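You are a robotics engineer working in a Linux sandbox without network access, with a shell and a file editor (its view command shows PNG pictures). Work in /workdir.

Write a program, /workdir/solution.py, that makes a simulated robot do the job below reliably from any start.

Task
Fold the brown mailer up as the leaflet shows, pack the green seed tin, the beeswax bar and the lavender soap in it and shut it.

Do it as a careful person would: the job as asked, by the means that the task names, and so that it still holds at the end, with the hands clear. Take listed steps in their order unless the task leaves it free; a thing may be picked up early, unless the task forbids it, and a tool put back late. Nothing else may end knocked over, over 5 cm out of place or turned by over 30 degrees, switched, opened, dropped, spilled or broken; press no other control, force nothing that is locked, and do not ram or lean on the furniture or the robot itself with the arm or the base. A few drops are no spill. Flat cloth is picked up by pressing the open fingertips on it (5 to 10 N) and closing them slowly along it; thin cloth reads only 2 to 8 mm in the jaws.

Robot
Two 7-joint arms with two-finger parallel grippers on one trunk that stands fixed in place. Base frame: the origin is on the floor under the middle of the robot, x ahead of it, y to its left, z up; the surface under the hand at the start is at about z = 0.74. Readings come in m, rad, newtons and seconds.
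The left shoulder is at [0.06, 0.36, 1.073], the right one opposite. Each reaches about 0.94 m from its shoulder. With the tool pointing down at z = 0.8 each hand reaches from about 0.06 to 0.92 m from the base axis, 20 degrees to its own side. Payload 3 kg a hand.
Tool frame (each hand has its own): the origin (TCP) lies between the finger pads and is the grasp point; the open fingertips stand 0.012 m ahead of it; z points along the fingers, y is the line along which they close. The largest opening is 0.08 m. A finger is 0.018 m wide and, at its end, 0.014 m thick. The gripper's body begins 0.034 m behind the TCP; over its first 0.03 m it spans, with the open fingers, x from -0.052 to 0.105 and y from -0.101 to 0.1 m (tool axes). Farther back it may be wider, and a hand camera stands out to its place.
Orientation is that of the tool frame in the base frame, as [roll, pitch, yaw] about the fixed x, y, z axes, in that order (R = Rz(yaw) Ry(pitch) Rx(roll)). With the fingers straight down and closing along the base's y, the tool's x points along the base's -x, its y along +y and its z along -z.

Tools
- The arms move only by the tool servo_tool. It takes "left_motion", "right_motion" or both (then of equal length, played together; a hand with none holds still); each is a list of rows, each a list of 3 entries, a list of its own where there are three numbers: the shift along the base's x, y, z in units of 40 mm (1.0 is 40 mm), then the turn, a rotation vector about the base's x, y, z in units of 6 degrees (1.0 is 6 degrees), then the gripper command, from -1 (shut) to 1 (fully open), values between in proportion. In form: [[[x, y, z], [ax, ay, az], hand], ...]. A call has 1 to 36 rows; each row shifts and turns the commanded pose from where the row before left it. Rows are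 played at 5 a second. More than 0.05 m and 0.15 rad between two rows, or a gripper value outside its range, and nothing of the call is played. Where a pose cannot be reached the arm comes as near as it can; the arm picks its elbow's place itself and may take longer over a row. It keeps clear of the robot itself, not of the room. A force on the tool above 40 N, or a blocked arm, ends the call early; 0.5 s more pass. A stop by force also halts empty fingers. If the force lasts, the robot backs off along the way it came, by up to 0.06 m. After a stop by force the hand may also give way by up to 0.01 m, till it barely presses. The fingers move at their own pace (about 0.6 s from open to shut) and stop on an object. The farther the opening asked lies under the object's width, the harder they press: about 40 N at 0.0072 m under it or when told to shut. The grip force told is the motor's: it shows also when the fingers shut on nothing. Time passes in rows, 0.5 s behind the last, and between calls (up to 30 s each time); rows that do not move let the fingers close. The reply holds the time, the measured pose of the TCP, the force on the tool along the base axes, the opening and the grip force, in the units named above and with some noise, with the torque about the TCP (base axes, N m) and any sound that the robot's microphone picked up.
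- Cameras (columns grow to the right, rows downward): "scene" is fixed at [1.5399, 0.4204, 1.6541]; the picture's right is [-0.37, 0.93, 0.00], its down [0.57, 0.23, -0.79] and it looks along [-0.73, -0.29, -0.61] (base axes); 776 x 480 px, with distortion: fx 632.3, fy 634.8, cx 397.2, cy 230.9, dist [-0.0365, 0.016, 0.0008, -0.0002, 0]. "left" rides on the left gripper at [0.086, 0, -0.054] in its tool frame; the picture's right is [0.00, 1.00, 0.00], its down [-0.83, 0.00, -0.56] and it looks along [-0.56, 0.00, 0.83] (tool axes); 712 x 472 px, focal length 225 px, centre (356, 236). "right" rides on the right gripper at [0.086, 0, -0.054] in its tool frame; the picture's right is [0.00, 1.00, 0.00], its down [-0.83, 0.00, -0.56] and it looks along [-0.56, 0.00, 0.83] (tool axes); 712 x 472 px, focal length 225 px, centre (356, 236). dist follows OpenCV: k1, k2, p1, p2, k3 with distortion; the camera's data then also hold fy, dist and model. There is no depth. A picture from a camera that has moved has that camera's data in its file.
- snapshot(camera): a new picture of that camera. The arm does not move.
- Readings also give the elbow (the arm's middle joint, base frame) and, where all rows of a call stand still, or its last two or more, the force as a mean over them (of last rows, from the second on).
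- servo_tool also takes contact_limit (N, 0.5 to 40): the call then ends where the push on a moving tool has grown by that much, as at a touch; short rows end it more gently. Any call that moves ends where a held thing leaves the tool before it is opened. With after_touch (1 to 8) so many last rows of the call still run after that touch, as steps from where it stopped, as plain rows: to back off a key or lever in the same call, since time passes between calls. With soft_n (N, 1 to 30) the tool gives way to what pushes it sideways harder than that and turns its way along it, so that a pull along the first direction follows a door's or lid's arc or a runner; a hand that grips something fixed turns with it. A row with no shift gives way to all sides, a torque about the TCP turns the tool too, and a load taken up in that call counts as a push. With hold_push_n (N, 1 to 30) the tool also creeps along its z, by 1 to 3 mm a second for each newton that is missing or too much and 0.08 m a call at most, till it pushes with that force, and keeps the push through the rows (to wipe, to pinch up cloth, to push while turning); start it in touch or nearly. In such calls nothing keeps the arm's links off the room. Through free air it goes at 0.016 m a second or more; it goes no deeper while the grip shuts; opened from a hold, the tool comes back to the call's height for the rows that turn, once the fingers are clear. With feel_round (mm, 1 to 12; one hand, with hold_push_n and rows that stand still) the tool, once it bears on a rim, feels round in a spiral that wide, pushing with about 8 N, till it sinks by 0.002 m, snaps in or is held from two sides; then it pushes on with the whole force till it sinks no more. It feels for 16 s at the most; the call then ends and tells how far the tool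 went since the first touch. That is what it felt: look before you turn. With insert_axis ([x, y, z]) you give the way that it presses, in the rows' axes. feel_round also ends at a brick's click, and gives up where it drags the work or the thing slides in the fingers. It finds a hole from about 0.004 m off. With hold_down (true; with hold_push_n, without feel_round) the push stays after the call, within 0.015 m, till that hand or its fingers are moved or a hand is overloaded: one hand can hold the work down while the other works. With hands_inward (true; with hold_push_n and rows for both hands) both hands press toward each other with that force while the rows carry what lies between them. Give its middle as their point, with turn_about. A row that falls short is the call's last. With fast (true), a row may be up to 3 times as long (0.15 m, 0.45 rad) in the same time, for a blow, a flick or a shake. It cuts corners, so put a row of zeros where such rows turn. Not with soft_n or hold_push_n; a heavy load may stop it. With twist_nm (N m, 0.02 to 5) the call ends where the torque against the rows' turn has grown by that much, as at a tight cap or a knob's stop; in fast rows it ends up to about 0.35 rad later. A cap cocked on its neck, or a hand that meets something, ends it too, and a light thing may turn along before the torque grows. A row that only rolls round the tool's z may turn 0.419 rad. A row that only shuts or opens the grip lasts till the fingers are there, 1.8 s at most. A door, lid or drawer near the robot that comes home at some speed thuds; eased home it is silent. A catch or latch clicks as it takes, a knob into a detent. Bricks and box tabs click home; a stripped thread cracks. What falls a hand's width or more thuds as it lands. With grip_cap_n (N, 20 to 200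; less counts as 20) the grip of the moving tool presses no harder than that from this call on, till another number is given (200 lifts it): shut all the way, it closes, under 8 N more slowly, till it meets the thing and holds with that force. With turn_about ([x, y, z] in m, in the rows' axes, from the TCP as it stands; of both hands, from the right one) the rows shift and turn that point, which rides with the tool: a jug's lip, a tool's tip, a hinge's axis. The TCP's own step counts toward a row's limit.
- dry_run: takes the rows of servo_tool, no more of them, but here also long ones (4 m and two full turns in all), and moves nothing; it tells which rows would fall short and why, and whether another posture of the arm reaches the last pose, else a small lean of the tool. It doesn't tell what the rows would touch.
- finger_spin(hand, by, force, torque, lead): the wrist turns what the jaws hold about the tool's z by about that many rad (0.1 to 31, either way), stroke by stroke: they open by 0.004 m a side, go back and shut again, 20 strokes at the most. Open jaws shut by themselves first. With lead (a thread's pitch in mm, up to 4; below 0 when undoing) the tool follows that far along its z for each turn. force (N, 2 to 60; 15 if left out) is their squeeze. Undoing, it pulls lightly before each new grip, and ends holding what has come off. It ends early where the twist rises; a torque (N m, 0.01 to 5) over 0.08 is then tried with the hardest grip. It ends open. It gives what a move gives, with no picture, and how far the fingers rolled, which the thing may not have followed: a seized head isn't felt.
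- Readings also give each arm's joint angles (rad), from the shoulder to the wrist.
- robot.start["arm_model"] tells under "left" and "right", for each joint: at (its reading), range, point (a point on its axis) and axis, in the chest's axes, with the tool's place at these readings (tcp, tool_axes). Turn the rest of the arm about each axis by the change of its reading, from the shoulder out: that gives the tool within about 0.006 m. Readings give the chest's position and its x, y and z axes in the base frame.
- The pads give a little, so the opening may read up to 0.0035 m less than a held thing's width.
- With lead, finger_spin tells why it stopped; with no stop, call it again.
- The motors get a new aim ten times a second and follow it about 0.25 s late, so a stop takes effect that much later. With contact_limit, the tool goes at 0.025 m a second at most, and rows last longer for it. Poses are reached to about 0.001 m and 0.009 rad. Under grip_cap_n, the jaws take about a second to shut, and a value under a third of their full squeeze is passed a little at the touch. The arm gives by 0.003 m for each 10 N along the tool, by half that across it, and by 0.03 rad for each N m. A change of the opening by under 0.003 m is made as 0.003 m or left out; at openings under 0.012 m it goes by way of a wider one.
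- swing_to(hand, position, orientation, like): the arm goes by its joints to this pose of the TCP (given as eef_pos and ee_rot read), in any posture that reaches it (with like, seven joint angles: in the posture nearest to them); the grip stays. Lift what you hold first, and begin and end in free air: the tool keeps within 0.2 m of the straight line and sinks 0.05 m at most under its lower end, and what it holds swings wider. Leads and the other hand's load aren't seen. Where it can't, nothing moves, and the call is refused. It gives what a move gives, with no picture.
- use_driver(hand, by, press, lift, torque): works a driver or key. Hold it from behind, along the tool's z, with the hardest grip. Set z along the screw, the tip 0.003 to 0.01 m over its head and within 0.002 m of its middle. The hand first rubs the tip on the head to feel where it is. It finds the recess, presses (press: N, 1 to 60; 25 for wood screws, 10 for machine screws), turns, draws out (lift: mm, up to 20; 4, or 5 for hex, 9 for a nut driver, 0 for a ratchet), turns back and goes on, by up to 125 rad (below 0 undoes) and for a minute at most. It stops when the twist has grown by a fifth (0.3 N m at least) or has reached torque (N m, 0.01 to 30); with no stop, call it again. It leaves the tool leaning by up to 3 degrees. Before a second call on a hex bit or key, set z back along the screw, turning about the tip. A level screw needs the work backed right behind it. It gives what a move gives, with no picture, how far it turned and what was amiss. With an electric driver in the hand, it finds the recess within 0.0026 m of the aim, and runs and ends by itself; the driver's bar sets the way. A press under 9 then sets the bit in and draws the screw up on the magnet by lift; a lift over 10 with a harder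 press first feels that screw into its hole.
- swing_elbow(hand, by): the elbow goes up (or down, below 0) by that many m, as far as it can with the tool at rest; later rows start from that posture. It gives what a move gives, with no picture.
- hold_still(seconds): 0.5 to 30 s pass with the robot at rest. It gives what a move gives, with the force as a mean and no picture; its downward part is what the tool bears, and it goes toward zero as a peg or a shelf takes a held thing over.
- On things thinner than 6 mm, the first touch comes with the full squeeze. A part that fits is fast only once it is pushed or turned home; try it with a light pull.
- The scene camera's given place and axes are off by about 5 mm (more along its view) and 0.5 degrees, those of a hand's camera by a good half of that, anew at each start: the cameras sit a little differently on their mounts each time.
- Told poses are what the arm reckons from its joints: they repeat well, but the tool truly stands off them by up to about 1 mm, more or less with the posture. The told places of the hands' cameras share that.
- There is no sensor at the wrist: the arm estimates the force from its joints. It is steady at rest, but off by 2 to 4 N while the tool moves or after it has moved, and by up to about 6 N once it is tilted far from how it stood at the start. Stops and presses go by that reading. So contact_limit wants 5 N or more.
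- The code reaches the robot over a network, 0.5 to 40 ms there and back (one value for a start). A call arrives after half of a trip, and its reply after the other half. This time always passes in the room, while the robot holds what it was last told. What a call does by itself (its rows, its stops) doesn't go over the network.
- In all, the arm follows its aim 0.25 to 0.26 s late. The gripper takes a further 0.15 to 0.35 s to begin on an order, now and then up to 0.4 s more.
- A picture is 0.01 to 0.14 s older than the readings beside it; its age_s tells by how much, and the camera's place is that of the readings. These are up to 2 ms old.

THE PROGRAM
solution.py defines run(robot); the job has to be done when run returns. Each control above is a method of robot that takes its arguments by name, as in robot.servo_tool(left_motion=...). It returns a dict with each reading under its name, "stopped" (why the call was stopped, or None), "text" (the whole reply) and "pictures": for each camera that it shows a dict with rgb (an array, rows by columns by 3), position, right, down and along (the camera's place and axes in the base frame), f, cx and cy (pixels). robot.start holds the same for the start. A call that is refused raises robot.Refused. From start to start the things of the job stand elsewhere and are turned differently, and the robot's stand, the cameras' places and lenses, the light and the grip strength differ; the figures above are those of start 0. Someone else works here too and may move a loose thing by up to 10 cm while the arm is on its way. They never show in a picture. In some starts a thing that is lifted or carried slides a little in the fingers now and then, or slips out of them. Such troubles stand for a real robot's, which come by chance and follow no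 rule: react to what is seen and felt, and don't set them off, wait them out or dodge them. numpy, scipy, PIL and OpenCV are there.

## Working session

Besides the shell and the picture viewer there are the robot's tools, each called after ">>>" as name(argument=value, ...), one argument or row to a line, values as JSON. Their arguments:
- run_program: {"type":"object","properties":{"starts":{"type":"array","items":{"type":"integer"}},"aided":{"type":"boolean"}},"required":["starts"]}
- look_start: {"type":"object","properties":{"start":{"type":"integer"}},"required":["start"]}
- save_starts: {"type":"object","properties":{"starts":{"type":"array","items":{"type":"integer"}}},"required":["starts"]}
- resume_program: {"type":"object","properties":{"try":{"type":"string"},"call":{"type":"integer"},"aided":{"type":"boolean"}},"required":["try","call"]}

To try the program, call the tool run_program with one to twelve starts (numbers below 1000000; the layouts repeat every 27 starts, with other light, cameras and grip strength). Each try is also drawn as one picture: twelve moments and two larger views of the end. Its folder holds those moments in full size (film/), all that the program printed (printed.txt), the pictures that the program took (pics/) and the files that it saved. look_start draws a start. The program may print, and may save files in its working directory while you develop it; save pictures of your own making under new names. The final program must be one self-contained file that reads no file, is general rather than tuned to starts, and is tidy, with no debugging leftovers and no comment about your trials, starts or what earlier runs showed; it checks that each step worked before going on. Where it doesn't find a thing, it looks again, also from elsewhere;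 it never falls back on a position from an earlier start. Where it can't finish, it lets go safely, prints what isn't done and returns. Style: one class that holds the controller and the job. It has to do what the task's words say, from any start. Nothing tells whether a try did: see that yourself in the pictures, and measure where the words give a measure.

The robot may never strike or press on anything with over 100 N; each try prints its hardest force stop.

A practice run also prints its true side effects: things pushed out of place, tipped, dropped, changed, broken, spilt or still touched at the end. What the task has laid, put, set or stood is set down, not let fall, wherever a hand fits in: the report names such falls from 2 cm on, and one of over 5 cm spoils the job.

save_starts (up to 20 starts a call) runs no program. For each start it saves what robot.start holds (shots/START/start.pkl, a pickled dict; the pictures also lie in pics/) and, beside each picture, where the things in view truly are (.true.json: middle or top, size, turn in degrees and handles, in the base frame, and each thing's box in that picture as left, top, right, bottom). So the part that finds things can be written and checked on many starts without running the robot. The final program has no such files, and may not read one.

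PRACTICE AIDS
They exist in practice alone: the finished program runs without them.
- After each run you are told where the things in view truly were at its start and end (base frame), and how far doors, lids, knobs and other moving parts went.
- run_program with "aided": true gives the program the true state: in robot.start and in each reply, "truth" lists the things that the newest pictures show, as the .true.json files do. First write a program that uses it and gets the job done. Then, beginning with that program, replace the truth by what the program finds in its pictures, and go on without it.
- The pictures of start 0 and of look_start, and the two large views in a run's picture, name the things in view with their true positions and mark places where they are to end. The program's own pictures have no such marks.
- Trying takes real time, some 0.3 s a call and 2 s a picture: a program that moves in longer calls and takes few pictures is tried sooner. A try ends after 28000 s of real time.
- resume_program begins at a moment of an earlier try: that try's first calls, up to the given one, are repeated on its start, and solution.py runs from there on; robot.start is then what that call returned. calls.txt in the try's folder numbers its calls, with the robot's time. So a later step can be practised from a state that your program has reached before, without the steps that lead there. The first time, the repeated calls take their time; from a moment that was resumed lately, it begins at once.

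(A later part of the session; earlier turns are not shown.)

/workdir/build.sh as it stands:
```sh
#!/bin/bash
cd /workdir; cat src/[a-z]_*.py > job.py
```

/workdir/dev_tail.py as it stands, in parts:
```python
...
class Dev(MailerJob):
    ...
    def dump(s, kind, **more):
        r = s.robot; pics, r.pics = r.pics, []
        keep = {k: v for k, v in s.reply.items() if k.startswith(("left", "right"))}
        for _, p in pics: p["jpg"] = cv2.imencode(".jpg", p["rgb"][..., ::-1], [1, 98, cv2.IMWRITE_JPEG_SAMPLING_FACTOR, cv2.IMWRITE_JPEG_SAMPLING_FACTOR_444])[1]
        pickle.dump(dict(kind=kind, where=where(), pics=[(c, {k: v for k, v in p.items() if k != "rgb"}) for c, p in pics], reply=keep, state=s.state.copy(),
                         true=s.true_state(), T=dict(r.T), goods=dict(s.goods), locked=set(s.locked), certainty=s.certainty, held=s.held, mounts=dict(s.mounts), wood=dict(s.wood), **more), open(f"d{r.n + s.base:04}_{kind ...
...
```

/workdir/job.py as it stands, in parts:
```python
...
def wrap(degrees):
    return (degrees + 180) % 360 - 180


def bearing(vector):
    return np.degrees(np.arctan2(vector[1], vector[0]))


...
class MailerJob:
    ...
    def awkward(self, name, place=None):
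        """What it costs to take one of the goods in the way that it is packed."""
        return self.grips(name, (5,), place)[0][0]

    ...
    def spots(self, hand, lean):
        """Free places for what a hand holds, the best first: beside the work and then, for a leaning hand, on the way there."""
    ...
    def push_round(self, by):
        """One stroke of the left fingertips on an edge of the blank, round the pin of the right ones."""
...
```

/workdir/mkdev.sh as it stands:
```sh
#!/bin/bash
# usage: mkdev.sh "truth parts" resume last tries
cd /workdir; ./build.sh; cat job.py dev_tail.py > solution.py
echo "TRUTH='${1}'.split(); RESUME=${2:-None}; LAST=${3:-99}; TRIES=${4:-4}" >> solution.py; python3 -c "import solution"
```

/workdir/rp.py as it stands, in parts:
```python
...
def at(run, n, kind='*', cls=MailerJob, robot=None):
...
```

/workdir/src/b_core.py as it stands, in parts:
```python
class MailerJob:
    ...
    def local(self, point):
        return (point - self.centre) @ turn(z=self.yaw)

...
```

```bash
cd /workdir && sed -n '1515p;1618p;1717p;1722p' job.py | cut -c1-160; grep -h "^-- standing\|PLAN" runs/07[345]_start*/log.txt | cut -c1-60; python3 mock.py -tstanding 11 | cut -c1-150 | head -50
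```

```text
        self.work("right", front(42, 55, 26), front(60, 47, 34), *map(front, (75, 90, 105, 120)), step=5, sweep=3)
            self.work(hand, *[flap(outer, bend, 44, lean, y=y) for outer, bend, lean, y in over], step=8)
        self.work("right", self.on_tuck(lid, tuck, 30, 0, 15))
        self.work("left", stop(90, 78), step=20)
  PLAN (array([560. , 144.9,   0. ]), np.int64(0)) from [ 57
-- standing both walls up: fw=86 bw=88 lid=-21 rfe=-8 rbe=-2
  PLAN (array([656. , 113.5,   0. ]), np.int64(0)) from [650
  PLAN (array([560. , -42.9,   0. ]), np.int64(0)) from [622
  PLAN (array([560. , 125.1,   0. ]), np.int64(0)) from [626
-- standing both walls up: fw=36 bw=47 x=582 y=77 yaw=6 est 
-- standing both walls up: fw=34 bw=47 x=582 y=77 yaw=6 est 
-- standing both walls up: fw=34 bw=47 x=582 y=77 yaw=6 est 
-- standing both walls up: fw=34 bw=47 x=582 y=77 yaw=6 est 
  PLAN (array([560., 220.,   0.]), np.int64(0)) from [588.9 
-- standing both walls up: fw=36 bw=46 x=426 y=217 yaw=-15 e
-- standing both walls up: fw=34 bw=46 x=426 y=217 yaw=-15 e
-- standing both walls up: fw=34 bw=46 x=426 y=218 yaw=-15 e
-- standing both walls up: fw=34 bw=46 x=426 y=218 yaw=-15 e
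  PLAN (array([656. ,  94.2,   0. ]), np.int64(0)) from [631
-- standing both walls up: fw=34 bw=47 x=635 y=7 est [634.7 
-- standing both walls up: fw=34 bw=47 x=635 y=7 est [634.9 
-- standing both walls up: fw=34 bw=47 x=635 y=7 est [634.8 
-- standing both walls up: fw=34 bw=47 x=635 y=7 est [634.9 
  PLAN (array([560. ,  33.3,   0. ]), np.int64(0)) from [ 60
-- standing both walls up: fw=86 bw=88 lid=-21 tf=71 rfe=-8 
  PLAN (array([560. , 176.3,   0. ]), np.int64(0)) from [ 55
  PLAN (array([560. , -11.7,   0. ]), np.int64(0)) from [638
-- standing both walls up: fw=87 bw=88 lid=-22 rfe=-9 rbe=-2
  PLAN (array([560. , 179.2,   0. ]), np.int64(0)) from [ 54
-- standing both walls up: fw=87 bw=89 lid=-25 rfe=-9 rbe=-2
  PLAN (array([656. , 113.6,   0. ]), np.int64(0)) from [650
-- standing both walls up: fw=86 bw=88 lid=-21 rfe=-7 rbe=-2
  PLAN (array([560. , 125.2,   0. ]), np.int64(0)) from [626
-- standing both walls up: fw=86 bw=88 lid=-20 rfe=-6 rbe=-2
  PLAN (array([560. , 219.9,   0. ]), np.int64(0)) from [588
-- standing both walls up: fw=86 bw=91 lid=-24 rfe=-8 rbe=-3
  PLAN (array([560. , -22.8,   0. ]), np.int64(0)) from [540
-- standing both walls up: fw=86 bw=89 lid=-22 rfe=-8 rbe=-2
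  PLAN (array([656. ,  94.3,   0. ]), np.int64(0)) from [631
-- standing both walls up: fw=86 bw=88 lid=-20 rfe=-8 rbe=-2
  PLAN (array([560. , 176.4,   0. ]), np.int64(0)) from [ 55
-- standing both walls up: fw=87 bw=90 lid=-24 rfe=-9 rbe=-3
  PLAN (array([560. , 178.8,   0. ]), np.int64(0)) from [ 54
-- standing both walls up: fw=86 bw=89 lid=-20 rfe=-6 rbe=-2
  PLAN (array([560. , -30.4,   0. ]), np.int64(0)) from [606
-- standing both walls up: fw=87 bw=89 lid=-24 rfe=-10 rbe=-
  PLAN (array([560. ,  86.7,   0. ]), np.int64(0)) from [541
-- standing both walls up: fw=86 bw=88 lid=-21 rfe=-8 rbe=-2
  PLAN (array([560. ,   2.3,   0. ]), np.int64(0)) from [699
  PLAN (array([560. , 144.1,   0. ]), np.int64(0)) from [ 52
-- standing both walls up: fw=86 bw=89 lid=-21 rfe=-8 rbe=-2
  PLAN (array([560. ,  33.4,   0. ]), np.int64(0)) from [644
  PLAN (array([560. ,  26.6,   0. ]), np.int64(0)) from [ 58
-- standing both walls up: fw=87 bw=90 lid=-20 rfe=-10 rbe=-
  PLAN (array([560. , 124.2,   0. ]), np.int64(0)) from [591
-- standing both walls up: fw=87 bw=89 lid=-21 rfe=-9 rbe=-2
  PLAN (array([548. ,  -6.6,   0. ]), np.int64(0)) from [485
-- standing both walls up: fw=88 bw=89 lid=-21 rfe=-11 rbe=-
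  PLAN (array([560. ,  44.4,   0. ]), np.int64(0)) from [575
-- standing both walls up: fw=88 bw=86 lid=-24 rfe=-12 rbe=-
  PLAN (array([560. ,  89.3,   0. ]), np.int64(0)) from [ 56
-- standing both walls up: fw=86 bw=89 lid=-21 rfe=-7 rbe=-2
  PLAN (array([560. ,  47.7,   0. ]), np.int64(0)) from [ 51
-- standing both walls up: fw=86 bw=88 lid=-20 rfe=-8 rbe=-2
    l [498. 350. 315.] cam 111 lean 18 [  -8.  -31.   -2.  242.   35.  108. -149.] travel:520<park:556<make_way:547<drag:1286<settle:1279<fold_walls:1
    r [556.  81.  91.] cam -100 lean 0 [ 73.  64.  -0. 175.   0.  75. -67.] travel:520<pin:1418<drag:1287<settle:1279<fold_walls:1502
    r [556.  81.  11.] cam -100 lean 0 [ 73.  80.  -0. 171.   0.  63. -67.] pin:1420<drag:1287<settle:1279<fold_walls:1502
    r [556.  81.   2.] cam -100 lean 0 [ 73.  82.  -0. 171.   0.  61. -67.] press:459<pin:1421<drag:1287<settle:1279<fold_walls:1502
    r [556.  81.  -1.] cam -100 lean 0 [ 73.  83.  -0. 170.   0.  61. -67.] press:459<pin:1421<drag:1287<settle:1279<fold_walls:1502
    r [556. 107.  -1.] cam -100 lean 0 [ 75.  87.   0. 162.  -0.  65. -64.] drag:1288<settle:1279<fold_walls:1502
    r [556. 107. 110.] cam -100 lean 0 [ 75.  66.   0. 167.  -0.  81. -64.] lift_off:466<drag:1290<settle:1279<fold_walls:1502
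    r [498. -87. 315.] cam -111 lean 18 [ 45. -16.   3. 231.  37.  88. -96.] travel:520<park:556<settle:1280<fold_walls:1502
    r [544.  93.  91.] cam -100 lean 0 [108.  68. -36. 175.  33.  77. -85.] travel:520<pin:1418<fold_walls:1505
    r [544.  93.  11.] cam -100 lean 0 [104.  84. -31. 171.  38.  66. -88.] pin:1420<fold_walls:1505
    r [544.  93.   1.] cam -100 lean 0 [104.  86. -30. 170.  38.  65. -88.] press:459<pin:1421<fold_walls:1505
    r [544.  93.  -4.] cam -100 lean 0 [103.  87. -30. 169.  39.  64. -88.] press:459<pin:1421<fold_walls:1505
    r [544.  93. -11.] cam -100 lean 22 [  67.   81.   12.  186.   74.   22. -137.] press:459<fold_walls:1506
    r [544.  93. -18.] cam -100 lean 22 [  66.   83.   12.  185.   75.   21. -138.] press:459<fold_walls:1506
    l [604. 380. 185.] cam 80 lean 42 [ -35.   35.   11.  200.   67.  122. -236.] travel:520<fold_walls:1507
    l [579. 238.  26.] cam 80 lean 42 [ -20.   61.   26.  211.   88.   78. -247.] fold_walls:1508
    l [561. 131.  21.] cam 80 lean 42 [  -8.   64.   36.  213.  100.   63. -242.] fold_walls:1509
    r [544.  93.  24.] cam -100 lean 22 [  69.   73.    8.  191.   72.   26. -133.] lift_off:466<fold_walls:1511
    r [538.  -4.  34.] cam -100 lean 22 [  50.   58.   17.  213.   86.   23. -159.] fold_walls:1512
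    l [560. 128.  16.] cam 80 lean 26 [  14.   59.   24.  217.   80.   45. -214.] fold_walls:1513
    r [552.  79.  38.] cam -100 lean 42 [  12.   84.   68.  192.  132.    8. -222.] fold_walls:1515
    l [562. 138.  30.] cam 80 lean 42 [ -10.   61.   37.  214.   98.   65. -241.] fold_walls:1516
    r [554.  93.  26.] cam -100 lean 40 [  21.   85.   60.  187.  125.    8. -210.] fold_walls:1516
    r [555.  97.  20.] cam -100 lean 35 [  38.   81.   43.  187.  110.   13. -186.] fold_walls:1518
    l [576. 218.  43.] cam 80 lean 25 [   1.   49.   19.  221.   70.   56. -219.] fold_walls:1521
    r [540.   9.  43.] cam -100 lean 25 [  43.   59.   25.  212.   89.   21. -164.] fold_walls:1521
    l [594. 323. 126.] cam 80 lean 25 [ -13.   32.   10.  218.   56.   81. -221.] fold_walls:1522
    r [538.  -0.  94.] cam -100 lean 15 [  71.   44.   -7.  215.   54.   40. -123.] fold_walls:1522
    l [498. 313. 315.] cam 111 lean 18 [   0.  -31.   -2.  243.   36.  105. -142.] travel:520<park:556<fold_walls:1525
    r [498. -87. 315.] cam -111 lean 18 [ 45. -16.   3. 231.  37.  88. -96.] travel:520<park:556<fold_walls:1525
11 standing both walls up [558. 113. -10.] c30 1s limb=7[Lbulge-Rbulge fold_walls:1515]
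11 == calls 449 looks 66 robot 1045s cpu 18s
```

```bash
cd /workdir && for d in runs/07[345]_start*; do echo "$d $(grep "^-- standing" $d/log.txt | tail -1 | grep -o ' x=[0-9]* y=[-0-9]*\( yaw=[-0-9]*\)\?') | crease $(grep "^-- creasing" $d/log.txt | tail -1 | grep -o ' x=[0-9]* y=[-0-9]*\( yaw=[-0-9]*\)\?') | shut $(grep "^-- shutting" $d/log.txt | tail -1 | grep -o ' x=[0-9]* y=[-0-9]*\( yaw=[-0-9]*\)\?')"; done; grep -h "out of reach" runs/07[345]_start*/log.txt | grep -v "would meet\|TROUBLE" | sed 's/  */ /g' | cut -c1-100,170-330
```

```text
runs/073_start11  x=572 y=98 yaw=6 | crease  x=571 y=93 yaw=6 | shut  x=549 y=128
runs/073_start12  | crease  | shut 
runs/073_start14  | crease  | shut 
runs/073_start15  x=582 y=77 yaw=6 | crease  x=582 y=76 yaw=6 | shut 
runs/073_start25  x=426 y=218 yaw=-15 | crease  x=425 y=216 yaw=-15 | shut 
runs/073_start4  x=635 y=7 | crease  x=634 y=5 | shut 
runs/073_start6  x=554 y=45 yaw=3 | crease  x=556 y=34 | shut  x=561 y=53
runs/073_start7  | crease  | shut 
runs/074_start0  x=566 y=16 yaw=4 | crease  x=562 y=12 yaw=4 | shut  x=563 y=43
runs/074_start10  x=462 y=211 yaw=3 | crease  x=461 y=208 yaw=3 | shut 
runs/074_start12  x=653 y=54 yaw=-6 | crease  x=612 y=51 yaw=-7 | shut  x=659 y=21
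runs/074_start15  x=579 y=132 yaw=5 | crease  x=576 y=85 yaw=5 | shut  x=547 y=122
runs/074_start25  x=414 y=276 yaw=-6 | crease  x=401 y=149 yaw=-5 | shut  x=489 y=168
runs/074_start3  x=558 y=-5 yaw=4 | crease  x=556 y=-7 yaw=4 | shut  x=561 y=87
runs/074_start4  x=670 y=9 yaw=3 | crease  x=648 y=-12 | shut  x=659 y=15
runs/074_start7  x=494 y=194 yaw=-7 | crease  x=478 y=174 yaw=-8 | shut  x=537 y=131
runs/075_start10  x=580 y=123 yaw=-9 | crease  x=576 y=83 yaw=-9 | shut  x=537 y=138
runs/075_start28  x=566 y=-24 yaw=5 | crease  x=565 y=-25 yaw=5 | shut  x=558 y=34
runs/075_start29  x=575 y=100 yaw=4 | crease  x=573 y=96 yaw=4 | shut  x=563 y=87
runs/075_start32  | crease  | shut 
runs/075_start35  x=571 y=87 yaw=2 | crease  x=570 y=83 | shut  x=551 y=117
runs/075_start36  | crease  | shut 
runs/075_start40  x=558 y=74 | crease  x=556 y=71 | shut  x=562 y=90
runs/075_start43  x=565 y=98 yaw=5 | crease  x=562 y=95 yaw=4 | shut  x=552 y=124
runs/075_start44  x=541 y=3 yaw=6 | crease  x=540 y=2 yaw=6 | shut  x=562 y=94
runs/075_start45  x=573 y=49 yaw=6 | crease  x=571 y=52 yaw=5 | shut  x=560 y=91
runs/075_start46  x=561 y=104 yaw=2 | crease  x=561 y=99 yaw=2 | shut  x=561 y=82
runs/075_start47  x=564 y=60 | crease  x=563 y=59 | shut  x=563 y=93
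 550 975s rise:445<recover:1768<recover:1899 l [ 86.2 -394.7 162.6] e[ -0.2 0.5 -33.8] F[ 0.6 -0.5 -row 7 (row 7: joint 5, 6 at its end (1 is at the shoulder); short by 0.018 m and 0.0 rad) 
 555 980s let_go:475<recover:1764<recover:1899 l [ 85.6 -395.3 164.3] e[ -1. 5.9 -78.1] F[ 0.9 0.1 -row 2 (row 2: joint 5, 6 at its end (1 is at the shoulder); short by 0.008 m and 0.0 rad) 
 556 981s rise:445<recover:1768<recover:1899 l [ 85.5 -395.5 165.3] e[ -0.1 -0.2 -129. ] F[ 0.3 0.1  row 1 (row 1: joint 5, 6 at its end (1 is at the shoulder); short by 0.015 m and 0.0 rad) 
 561 986s let_go:475<recover:1764<recover:1899 l [ 85.5 -395.2 167.3] e[ 0.4 7.1 -77.8] F[-0.3 0.9 -row 2 (row 2: joint 5, 6 at its end (1 is at the shoulder); short by 0.008 m and 0.0 rad) 
 562 987s rise:445<recover:1768<recover:1899 l [ 85.7 -395. 168.5] e[ 0.2 0.2 -128.8] F[-1.4 1.3 -4.w 1 (row 1: joint 5, 6 at its end (1 is at the shoulder); short by 0.015 m and 0.0 rad) 
 567 992s let_go:475<recover:1764<recover:1899 l [ 84.6 -395.8 170.1] e[ 0.8 7.1 -78.1] F[-0.9 1.9 -row 2 (row 2: joint 5, 6 at its end (1 is at the shoulder); short by 0.008 m and 0.0 rad) 
 568 992s rise:445<recover:1768<recover:1899 l [ 84.8 -395.7 171.2] e[ 0.2 0.1 -128.9] F[-0.5 1.2 -3ow 1 (row 1: joint 5, 6 at its end (1 is at the shoulder); short by 0.015 m and 0.0 rad) 
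```

```bash
cd /workdir && cat > q.py <<'EOF'
from rp import *
class J(MailerJob):
    def travel(s, hand, *way, **k): print('travel', s.local(way[0][0]), s.local(way[-1][0]), round(bearing(way[0][1][:, 0]))); raise SystemExit
for run, n in (('075_start32', 108), ('075_start36', 115), ('075_start29', 93)):
    j = at(run, n, 'look', J); j.state = j.dump['true']; j.balked = set()
    for _ in range(3):
        try: j.push_round(1.1 * wrap(j.work_place[1] - j.yaw))
        except SystemExit: pass
    print()
j = at('075_start46', 50, 'good', J); j.held = 'beeswax bar'; j.goods[j.held] = (np.array([874., -15, 0]), 160)
for spot in j.spots('left', 28): print(spot, [round(j.awkward(j.held, (spot, y))) for y in range(0, 180, 30)])
EOF
python3 q.py
```

```text
travel [125.1 213.4  50.3] [122.1 203.9   0.3] 90
travel [188.   72.1  50.3] [181.7 -13.8   0.3] 90
travel [125.1 213.4  50.3] [122.1 203.9   0.3] 90

travel [188.   71.3  50.3] [182.  -14.9   0.3] 60
travel [125.1 213.6  50.3] [122.1 204.1   0.3] 90
travel [188.   71.3  50.3] [182.  -14.9   0.3] 60

travel [125.5 214.8  50.3] [122.5 205.3   0.3] 60
travel [188.   72.4  50.3] [182.6  -2.7   0.3] 90
travel [125.5 214.8  50.3] [122.5 205.3   0.3] 60

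[ 336. -162.    0.] [2, 2, 2, 2, 2, 6]
[ 392. -186.    0.] [2, 2, 2, 2, 2, 2]
[ 280. -186.    0.] [2, 2, 2, 2, 2, 2]
[ 344. -222.    0.] [2, 2, 2, 2, 2, 2]
[684.  78.   3.] [2, 2, 2, 2, 2, 2]
[656.  22.   3.] [2, 2, 2, 2, 2, 2]
```

```bash
cd /workdir && cp -r src bak/src_076 && ./mkdev.sh "" None 99 6
```

```text
(no output)
```

>>> run_program(
  starts=[32,36,46,48,49,50,53,51,41,33,38,52],
  aided=true,
)

```text
start 32: the program ran to its end; ended at 1116 s after 657 calls; force stops 3, the hardest at 40 N; side effects: none; picture: runs/076_start32/film.png
truly, at the start (base frame, m): brown mailer middle [0.7, 0.003, 0.741], turned 104.0 degrees; green seed tin middle [0.863, 0.087, 0.748], turned -116.0 degrees; brown mailer inside top [0.696, 0.002, 0.743], turned 104.0 degrees; beeswax bar middle [0.889, -0.113, 0.748], turned -174.0 degrees; lavender soap middle [0.322, 0.147, 0.749], turned 72.0 degrees; brown mailer right inner wall middle [0.654, 0.184, 0.741], turned to -0.0 degrees (shut 90.0, open 0.0); brown mailer right wall top middle [0.662, 0.153, 0.741], turned to -0.0 degrees (shut 90.0, open 0.0); brown mailer right back ear middle [0.595, 0.093, 0.741], turned to 0.0 degrees (shut 90.0, open 0.0); brown mailer right outer wall middle [0.67, 0.122, 0.741], turned to -0.0 degrees (shut 90.0, open 0.0); mailer leaflet middle [0.519, -0.369, 0.873], turned -179.0 degrees; brown mailer right lid wing middle [0.519, 0.064, 0.741], turned to 0.0 degrees (shut 90.0, open 0.0); brown mailer left lid wing middle [0.57, -0.136, 0.741], turned to 0.0 degrees (shut 90.0, open 0.0); brown mailer tuck flap middle [0.472, -0.055, 0.741], turned to -0.0 degrees (shut 90.0, open 0.0); brown mailer lid middle [0.545, -0.036, 0.741], turned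 to -0.0 degrees (shut 90.0, open 0.0); brown mailer right front ear middle [0.749, 0.131, 0.741], turned to -0.0 degrees (shut 90.0, open 0.0); brown mailer left back ear middle [0.65, -0.125, 0.741], turned to 0.0 degrees (shut 90.0, open 0.0)
truly, at the end (base frame, m): brown mailer middle [0.555, 0.077, 0.741], turned 2.0 degrees; brown mailer back wall middle [0.554, 0.129, 0.771], turned to 90.4 degrees (shut 90.0, open 0.0); brown mailer left wall top middle [0.465, 0.074, 0.799], turned to 91.5 degrees (shut 90.0, open 0.0); mailer leaflet middle [0.519, -0.369, 0.873], turned -179.0 degrees; brown mailer lid middle [0.555, 0.079, 0.798], turned to 91.5 degrees (shut 90.0, open 0.0); brown mailer front wall middle [0.557, 0.026, 0.77], turned to 89.3 degrees (shut 90.0, open 0.0); brown mailer tuck flap middle [0.557, 0.029, 0.771], turned to 88.0 degrees (shut 90.0, open 0.0); brown mailer left lid wing middle [0.475, 0.076, 0.777], turned to 94.1 degrees (shut 90.0, open 0.0); brown mailer left inner wall middle [0.469, 0.074, 0.771], turned to 87.8 degrees (shut 90.0, open 0.0); brown mailer left outer wall middle [0.462, 0.074, 0.771], turned to 89.5 degrees (shut 90.0, open 0.0); brown mailer right wall top middle [0.646, 0.081, 0.8], turned to 89.9 degrees (shut 90.0, open 0.0); brown mailer right inner wall middle [0.642, 0.081, 0.771], turned to 89.4 degrees (shut 90.0, open 0.0); brown mailer right outer wall middle [0.649, 0.081, 0.771], turned to 89.5 degrees (shut 90.0, open 0.0)
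truly, parts that move: brown mailer right inner wall turns from 90 (shut) to 0 (open) degrees: -0 at the start, -0 to 108.8 on the way, 89.4 at the end; brown mailer right wall top turns from 90 (shut) to 0 (open) degrees: -0 at the start, -0.1 to 98.9 on the way, 89.9 at the end; brown mailer right back ear turns from 90 (shut) to 0 (open) degrees: 0 at the start, -46.7 to 165.5 on the way, 89.5 at the end; brown mailer right outer wall turns from 90 (shut) to 0 (open) degrees: -0 at the start, -0 to 90.6 on the way, 89.5 at the end; brown mailer right lid wing turns from 90 (shut) to 0 (open) degrees: 0 at the start, -1 to 159.2 on the way, 94.6 at the end; brown mailer left lid wing turns from 90 (shut) to 0 (open) degrees: 0 at the start, 0 to 157.8 on the way, 94.1 at the end; brown mailer tuck flap turns from 90 (shut) to 0 (open) degrees: -0 at the start, -1.5 to 115.5 on the way, 88 at the end; brown mailer lid turns from 90 (shut) to 0 (open) degrees: -0 at the start, -49.7 to 91.5 on the way, 91.5 at the end
raising the front wall: stopped in row 3 (left hand): the force on the tool passed its limit at 40 N (the readings are from after the stop); the commanded pose is now the measured one
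The mailer is folded, packed and shut.

start 36: the program ran to its end; ended at 1083 s after 630 calls; force stops 1, the hardest at 40 N; side effects: none; picture: runs/076_start36/film.png
truly, at the start (base frame, m): brown mailer middle [0.645, 0.033, 0.741], turned 118.0 degrees; green seed tin middle [0.846, 0.139, 0.748], turned -104.0 degrees; brown mailer inside top [0.642, 0.031, 0.743], turned 118.0 degrees; beeswax bar middle [0.857, -0.002, 0.748], turned -124.0 degrees; lavender soap middle [0.302, 0.1, 0.749], turned -35.0 degrees; brown mailer right inner wall middle [0.557, 0.197, 0.741], turned to -0.0 degrees (shut 90.0, open 0.0); brown mailer left lid wing middle [0.554, -0.133, 0.741], turned to 0.0 degrees (shut 90.0, open 0.0); mailer leaflet middle [0.616, -0.362, 0.873], turned -177.0 degrees; brown mailer right wall top middle [0.572, 0.17, 0.741], turned to -0.0 degrees (shut 90.0, open 0.0); brown mailer tuck flap middle [0.439, -0.078, 0.741], turned to -0.0 degrees (shut 90.0, open 0.0); brown mailer left back ear middle [0.629, -0.103, 0.741], turned to 0.0 degrees (shut 90.0, open 0.0); brown mailer lid middle [0.505, -0.042, 0.741], turned to -0.0 degrees (shut 90.0, open 0.0); brown mailer right outer wall middle [0.587, 0.141, 0.741], turned to -0.0 degrees (shut 90.0, open 0.0); brown mailer right back ear middle [0.522, 0.095, 0.741], turned to 0.0 degrees (shut 90.0, open 0.0); brown mailer back wall middle [0.574, -0.005, 0.741], turned to -0.0 degrees (shut 90.0, open 0.0); brown mailer right front ear middle [0.661, 0.17, 0.741], turned to -0.0 degrees (shut 90.0, open 0.0)
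truly, at the end (base frame, m): brown mailer back wall middle [0.554, 0.128, 0.771], turned to 90.8 degrees (shut 90.0, open 0.0); brown mailer left wall top middle [0.466, 0.073, 0.8], turned to 89.0 degrees (shut 90.0, open 0.0); brown mailer lid middle [0.556, 0.078, 0.798], turned to 91.5 degrees (shut 90.0, open 0.0); brown mailer front wall middle [0.559, 0.025, 0.77], turned to 89.4 degrees (shut 90.0, open 0.0); brown mailer tuck flap middle [0.559, 0.029, 0.77], turned to 88.0 degrees (shut 90.0, open 0.0); mailer leaflet middle [0.616, -0.362, 0.873], turned -177.0 degrees; brown mailer left lid wing middle [0.475, 0.075, 0.776], turned to 92.5 degrees (shut 90.0, open 0.0); brown mailer left inner wall middle [0.47, 0.073, 0.771], turned to 90.3 degrees (shut 90.0, open 0.0); brown mailer left outer wall middle [0.463, 0.073, 0.771], turned to 89.5 degrees (shut 90.0, open 0.0); brown mailer right wall top middle [0.646, 0.081, 0.8], turned to 90.1 degrees (shut 90.0, open 0.0); brown mailer right lid wing middle [0.637, 0.082, 0.776], turned to 92.5 degrees (shut 90.0, open 0.0); brown mailer right inner wall middle [0.643, 0.081, 0.771], turned to 89.2 degrees (shut 90.0, open 0.0); brown mailer right outer wall middle [0.65, 0.082, 0.771], turned to 89.5 degrees (shut 90.0, open 0.0)
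truly, parts that move: brown mailer right inner wall turns from 90 (shut) to 0 (open) degrees: -0 at the start, -0 to 108.8 on the way, 89.2 at the end; brown mailer left lid wing turns from 90 (shut) to 0 (open) degrees: 0 at the start, 0 to 155.2 on the way, 92.5 at the end; brown mailer right wall top turns from 90 (shut) to 0 (open) degrees: -0 at the start, -0 to 98.8 on the way, 90.1 at the end; brown mailer tuck flap turns from 90 (shut) to 0 (open) degrees: -0 at the start, -0.5 to 115.7 on the way, 88 at the end; brown mailer left back ear turns from 90 (shut) to 0 (open) degrees: 0 at the start, -49.8 to 164.5 on the way, 89.5 at the end; brown mailer lid turns from 90 (shut) to 0 (open) degrees: -0 at the start, -51 to 91.5 on the way, 91.5 at the end; brown mailer right outer wall turns from 90 (shut) to 0 (open) degrees: -0 at the start, -0 to 90.7 on the way, 89.5 at the end; brown mailer right back ear turns from 90 (shut) to 0 (open) degrees: 0 at the start, -49.8 to 166 on the way, 89.4 at the end
The mailer is folded, packed and shut.

start 46: the program ran to its end; ended at 1173 s after 677 calls; force stops 2, the hardest at 43 N; side effects: none; picture: runs/076_start46/film.png
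truly, at the start (base frame, m): brown mailer middle [0.56, 0.09, 0.741], turned -171.0 degrees; green seed tin middle [0.852, -0.109, 0.748], turned -169.0 degrees; brown mailer inside top [0.561, 0.086, 0.743], turned -171.0 degrees; beeswax bar middle [0.875, -0.016, 0.748], turned 159.0 degrees; lavender soap middle [0.286, 0.109, 0.749], turned -126.0 degrees; mailer leaflet middle [0.698, -0.326, 0.873], turned -179.0 degrees; brown mailer front wall middle [0.547, 0.169, 0.741], turned to 0.0 degrees (shut 90.0, open 0.0); brown mailer tuck flap middle [0.598, -0.142, 0.741], turned to -0.0 degrees (shut 90.0, open 0.0); brown mailer left front ear middle [0.659, 0.186, 0.741], turned to -0.0 degrees (shut 90.0, open 0.0); brown mailer right front ear middle [0.437, 0.15, 0.741], turned to -0.0 degrees (shut 90.0, open 0.0); brown mailer lid middle [0.586, -0.068, 0.741], turned to -0.0 degrees (shut 90.0, open 0.0); brown mailer right lid wing middle [0.484, -0.085, 0.741], turned to 0.0 degrees (shut 90.0, open 0.0); brown mailer left outer wall middle [0.681, 0.109, 0.741], turned to -0.0 degrees (shut 90.0, open 0.0); brown mailer right outer wall middle [0.439, 0.07, 0.741], turned to -0.0 degrees (shut 90.0, open 0.0); brown mailer left lid wing middle [0.688, -0.052, 0.741], turned to 0.0 degrees (shut 90.0, open 0.0); brown mailer left wall top middle [0.713, 0.114, 0.741], turned to -0.0 degrees (shut 90.0, open 0.0)
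truly, at the end (base frame, m): brown mailer middle [0.564, 0.086, 0.741], turned -1.0 degrees; brown mailer left wall top middle [0.474, 0.087, 0.8], turned to 90.0 degrees (shut 90.0, open 0.0); brown mailer back wall middle [0.565, 0.137, 0.771], turned to 90.3 degrees (shut 90.0, open 0.0); brown mailer lid middle [0.564, 0.087, 0.799], turned to 90.1 degrees (shut 90.0, open 0.0); brown mailer tuck flap middle [0.564, 0.037, 0.773], turned to 89.4 degrees (shut 90.0, open 0.0); brown mailer front wall middle [0.564, 0.034, 0.77], turned to 89.7 degrees (shut 90.0, open 0.0); brown mailer left inner wall middle [0.478, 0.087, 0.771], turned to 89.3 degrees (shut 90.0, open 0.0); brown mailer left outer wall middle [0.471, 0.087, 0.771], turned to 89.5 degrees (shut 90.0, open 0.0); brown mailer right wall top middle [0.654, 0.085, 0.8], turned to 89.8 degrees (shut 90.0, open 0.0); mailer leaflet middle [0.698, -0.326, 0.873], turned -179.0 degrees; brown mailer right lid wing middle [0.645, 0.086, 0.778], turned to 94.1 degrees (shut 90.0, open 0.0); brown mailer right inner wall middle [0.651, 0.085, 0.771], turned to 89.5 degrees (shut 90.0, open 0.0); brown mailer right outer wall middle [0.658, 0.085, 0.771], turned to 89.5 degrees (shut 90.0, open 0.0)
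truly, parts that move: brown mailer front wall turns from 90 (shut) to 0 (open) degrees: 0 at the start, 0 to 145.1 on the way, 89.7 at the end; brown mailer tuck flap turns from 90 (shut) to 0 (open) degrees: -0 at the start, -0.4 to 117.2 on the way, 89.4 at the end; brown mailer left front ear turns from 90 (shut) to 0 (open) degrees: -0 at the start, -19.6 to 163.1 on the way, 89.4 at the end; brown mailer right front ear turns from 90 (shut) to 0 (open) degrees: -0 at the start, -19.6 to 161.2 on the way, 89.4 at the end; brown mailer lid turns from 90 (shut) to 0 (open) degrees: -0 at the start, -53.8 to 90.1 on the way, 90.1 at the end; brown mailer right lid wing turns from 90 (shut) to 0 (open) degrees: 0 at the start, -1.2 to 158.3 on the way, 94.1 at the end; brown mailer left outer wall turns from 90 (shut) to 0 (open) degrees: -0 at the start, -0 to 90.9 on the way, 89.5 at the end; brown mailer right outer wall turns from 90 (shut) to 0 (open) degrees: -0 at the start, -0 to 90.6 on the way, 89.5 at the end
standing both walls up: stopped in row 19 (right hand): the force on the tool passed its limit at 43 N (the readings are from after the stop); the commanded pose is now the measured one
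The mailer is folded, packed and shut.

start 48: the program ran to its end; ended at 1007 s after 580 calls; force stops 0; side effects: none; picture: runs/076_start48/film.png
truly, at the start (base frame, m): brown mailer middle [0.64, -0.021, 0.741], turned 88.0 degrees; green seed tin middle [0.847, 0.008, 0.748], turned -87.0 degrees; brown mailer inside top [0.636, -0.021, 0.743], turned 88.0 degrees; beeswax bar middle [0.806, -0.156, 0.748], turned 3.0 degrees; lavender soap middle [0.292, 0.092, 0.749], turned 43.0 degrees; mailer leaflet middle [0.632, -0.396, 0.873], turned -172.0 degrees; brown mailer left lid wing middle [0.476, -0.118, 0.741], turned to 0.0 degrees (shut 90.0, open 0.0); brown mailer left back ear middle [0.556, -0.13, 0.741], turned to 0.0 degrees (shut 90.0, open 0.0); brown mailer right lid wing middle [0.485, 0.088, 0.741], turned to 0.0 degrees (shut 90.0, open 0.0); brown mailer left inner wall middle [0.632, -0.208, 0.741], turned to -0.0 degrees (shut 90.0, open 0.0); brown mailer right back ear middle [0.566, 0.094, 0.741], turned to 0.0 degrees (shut 90.0, open 0.0); brown mailer left wall top middle [0.634, -0.176, 0.741], turned to -0.0 degrees (shut 90.0, open 0.0); brown mailer left outer wall middle [0.635, -0.144, 0.741], turned to -0.0 degrees (shut 90.0, open 0.0); brown mailer right inner wall middle [0.648, 0.165, 0.741], turned to -0.0 degrees (shut 90.0, open 0.0); brown mailer right wall top middle [0.647, 0.133, 0.741], turned to -0.0 degrees (shut 90.0, open 0.0); brown mailer right outer wall middle [0.646, 0.101, 0.741], turned to -0.0 degrees (shut 90.0, open 0.0)
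truly, at the end (base frame, m): brown mailer middle [0.562, 0.042, 0.741], turned -1.0 degrees; brown mailer left wall top middle [0.472, 0.043, 0.799], turned to 91.2 degrees (shut 90.0, open 0.0); brown mailer back wall middle [0.563, 0.093, 0.771], turned to 90.8 degrees (shut 90.0, open 0.0); brown mailer lid middle [0.562, 0.042, 0.797], turned to 91.5 degrees (shut 90.0, open 0.0); brown mailer front wall middle [0.561, -0.01, 0.77], turned to 89.4 degrees (shut 90.0, open 0.0); mailer leaflet middle [0.632, -0.396, 0.873], turned -172.0 degrees; brown mailer left inner wall middle [0.476, 0.043, 0.771], turned to 88.1 degrees (shut 90.0, open 0.0); brown mailer left outer wall middle [0.469, 0.043, 0.771], turned to 89.5 degrees (shut 90.0, open 0.0); brown mailer right wall top middle [0.652, 0.041, 0.8], turned to 89.4 degrees (shut 90.0, open 0.0); brown mailer right lid wing middle [0.643, 0.042, 0.776], turned to 92.5 degrees (shut 90.0, open 0.0); brown mailer right inner wall middle [0.648, 0.041, 0.771], turned to 89.9 degrees (shut 90.0, open 0.0); brown mailer right outer wall middle [0.656, 0.04, 0.771], turned to 89.5 degrees (shut 90.0, open 0.0)
truly, parts that move: brown mailer left lid wing turns from 90 (shut) to 0 (open) degrees: 0 at the start, 0 to 155.2 on the way, 92.5 at the end; brown mailer left back ear turns from 90 (shut) to 0 (open) degrees: 0 at the start, -45.7 to 163.8 on the way, 89.5 at the end; brown mailer right lid wing turns from 90 (shut) to 0 (open) degrees: 0 at the start, -0.9 to 155.5 on the way, 92.5 at the end; brown mailer left inner wall turns from 90 (shut) to 0 (open) degrees: -0 at the start, -0 to 107.9 on the way, 88.1 at the end; brown mailer right back ear turns from 90 (shut) to 0 (open) degrees: 0 at the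 start, -45.7 to 165 on the way, 89.5 at the end; brown mailer left wall top turns from 90 (shut) to 0 (open) degrees: -0 at the start, -0 to 98 on the way, 91.2 at the end; brown mailer left outer wall turns from 90 (shut) to 0 (open) degrees: -0 at the start, -0 to 90.7 on the way, 89.5 at the end; brown mailer right inner wall turns from 90 (shut) to 0 (open) degrees: -0 at the start, -0 to 108.9 on the way, 89.9 at the end
The mailer is folded, packed and shut.

start 49: the program ran to its end; ended at 1104 s after 652 calls; force stops 2, the hardest at 55 N; side effects: none; picture: runs/076_start49/film.png
truly, at the start (base frame, m): brown mailer middle [0.56, -0.015, 0.741], turned 165.0 degrees; green seed tin middle [0.812, 0.056, 0.748], turned -166.0 degrees; brown mailer inside top [0.558, -0.019, 0.743], turned 165.0 degrees; beeswax bar middle [0.827, -0.177, 0.748], turned -148.0 degrees; lavender soap middle [0.308, -0.119, 0.749], turned -3.0 degrees; mailer leaflet middle [0.553, -0.383, 0.873], turned 175.0 degrees; brown mailer tuck flap middle [0.499, -0.242, 0.741], turned to -0.0 degrees (shut 90.0, open 0.0); brown mailer lid middle [0.518, -0.169, 0.741], turned to -0.0 degrees (shut 90.0, open 0.0); brown mailer right lid wing middle [0.419, -0.143, 0.741], turned to 0.0 degrees (shut 90.0, open 0.0); brown mailer left lid wing middle [0.618, -0.196, 0.741], turned to 0.0 degrees (shut 90.0, open 0.0); brown mailer back wall middle [0.539, -0.093, 0.741], turned to -0.0 degrees (shut 90.0, open 0.0); brown mailer right front ear middle [0.471, 0.09, 0.741], turned to -0.0 degrees (shut 90.0, open 0.0); brown mailer right back ear middle [0.43, -0.063, 0.741], turned to 0.0 degrees (shut 90.0, open 0.0); brown mailer left back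 ear middle [0.648, -0.121, 0.741], turned to 0.0 degrees (shut 90.0, open 0.0); brown mailer front wall middle [0.58, 0.062, 0.741], turned to 0.0 degrees (shut 90.0, open 0.0); brown mailer right outer wall middle [0.441, 0.016, 0.741], turned to -0.0 degrees (shut 90.0, open 0.0)
truly, at the end (base frame, m): mailer leaflet middle [0.553, -0.383, 0.873], turned 175.0 degrees; brown mailer left wall top middle [0.471, 0.039, 0.8], turned to 89.3 degrees (shut 90.0, open 0.0); brown mailer back wall middle [0.562, 0.09, 0.771], turned to 90.1 degrees (shut 90.0, open 0.0); brown mailer front wall middle [0.561, -0.014, 0.77], turned to 89.2 degrees (shut 90.0, open 0.0); brown mailer tuck flap middle [0.561, -0.01, 0.771], turned to 88.0 degrees (shut 90.0, open 0.0); brown mailer lid middle [0.562, 0.04, 0.798], turned to 91.5 degrees (shut 90.0, open 0.0); brown mailer left inner wall middle [0.475, 0.039, 0.771], turned to 89.9 degrees (shut 90.0, open 0.0); brown mailer left outer wall middle [0.468, 0.039, 0.771], turned to 89.5 degrees (shut 90.0, open 0.0); brown mailer right wall top middle [0.652, 0.037, 0.8], turned to 88.8 degrees (shut 90.0, open 0.0); brown mailer right lid wing middle [0.643, 0.039, 0.777], turned to 91.9 degrees (shut 90.0, open 0.0); brown mailer right inner wall middle [0.648, 0.037, 0.771], turned to 90.5 degrees (shut 90.0, open 0.0); brown mailer right outer wall middle [0.655, 0.037, 0.771], turned to 89.5 degrees (shut 90.0, open 0.0)
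truly, parts that move: brown mailer tuck flap turns from 90 (shut) to 0 (open) degrees: -0 at the start, -0.6 to 114 on the way, 88 at the end; brown mailer lid turns from 90 (shut) to 0 (open) degrees: -0 at the start, -46.7 to 91.5 on the way, 91.5 at the end; brown mailer right lid wing turns from 90 (shut) to 0 (open) degrees: 0 at the start, -0.9 to 154.6 on the way, 91.9 at the end; brown mailer left lid wing turns from 90 (shut) to 0 (open) degrees: 0 at the start, 0 to 153.3 on the way, 91.3 at the end; brown mailer back wall turns from 90 (shut) to 0 (open) degrees: -0 at the start, -0 to 152.2 on the way, 90.1 at the end; brown mailer right front ear turns from 90 (shut) to 0 (open) degrees: -0 at the start, -18.9 to 164.8 on the way, 89.4 at the end; brown mailer right back ear turns from 90 (shut) to 0 (open) degrees: 0 at the start, -44.6 to 159.3 on the way, 89.4 at the end; brown mailer left back ear turns from 90 (shut) to 0 (open) degrees: 0 at the start, -44.6 to 159.7 on the way, 89.4 at the end
laying the blank out: stopped in row 20 (left hand): the force on the tool passed its limit at 55 N (the readings are from after the stop); the commanded pose is now the measured one
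laying the blank out: stopped in row 10 (left hand): the force on the tool passed its limit at 53 N (the readings are from after the stop); the commanded pose is now the measured one
The mailer is folded, packed and shut.

start 50: the program ran to its end; ended at 1119 s after 665 calls; force stops 1, the hardest at 51 N; side effects: none; picture: runs/076_start50/film.png
truly, at the start (base frame, m): brown mailer middle [0.608, -0.101, 0.741], turned 150.0 degrees; green seed tin middle [0.825, -0.032, 0.748], turned -104.0 degrees; brown mailer inside top [0.606, -0.104, 0.743], turned 150.0 degrees; beeswax bar middle [0.899, -0.125, 0.748], turned 107.0 degrees; lavender soap middle [0.357, 0.044, 0.749], turned -45.0 degrees; brown mailer lid middle [0.527, -0.238, 0.741], turned to -0.0 degrees (shut 90.0, open 0.0); brown mailer tuck flap middle [0.489, -0.303, 0.741], turned to -0.0 degrees (shut 90.0, open 0.0); brown mailer back wall middle [0.567, -0.171, 0.741], turned to -0.0 degrees (shut 90.0, open 0.0); brown mailer left lid wing middle [0.616, -0.291, 0.741], turned to 0.0 degrees (shut 90.0, open 0.0); brown mailer right lid wing middle [0.438, -0.186, 0.741], turned to 0.0 degrees (shut 90.0, open 0.0); mailer leaflet middle [0.716, -0.417, 0.873], turned -166.0 degrees; brown mailer left back ear middle [0.665, -0.226, 0.741], turned to 0.0 degrees (shut 90.0, open 0.0); brown mailer right back ear middle [0.471, -0.112, 0.741], turned to 0.0 degrees (shut 90.0, open 0.0); brown mailer right front ear middle [0.551, 0.024, 0.741], turned to -0.0 degrees (shut 90.0, open 0.0); brown mailer left outer wall middle [0.714, -0.163, 0.741], turned to -0.0 degrees (shut 90.0, open 0.0); brown mailer right outer wall middle [0.503, -0.039, 0.741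], turned to -0.0 degrees (shut 90.0, open 0.0)
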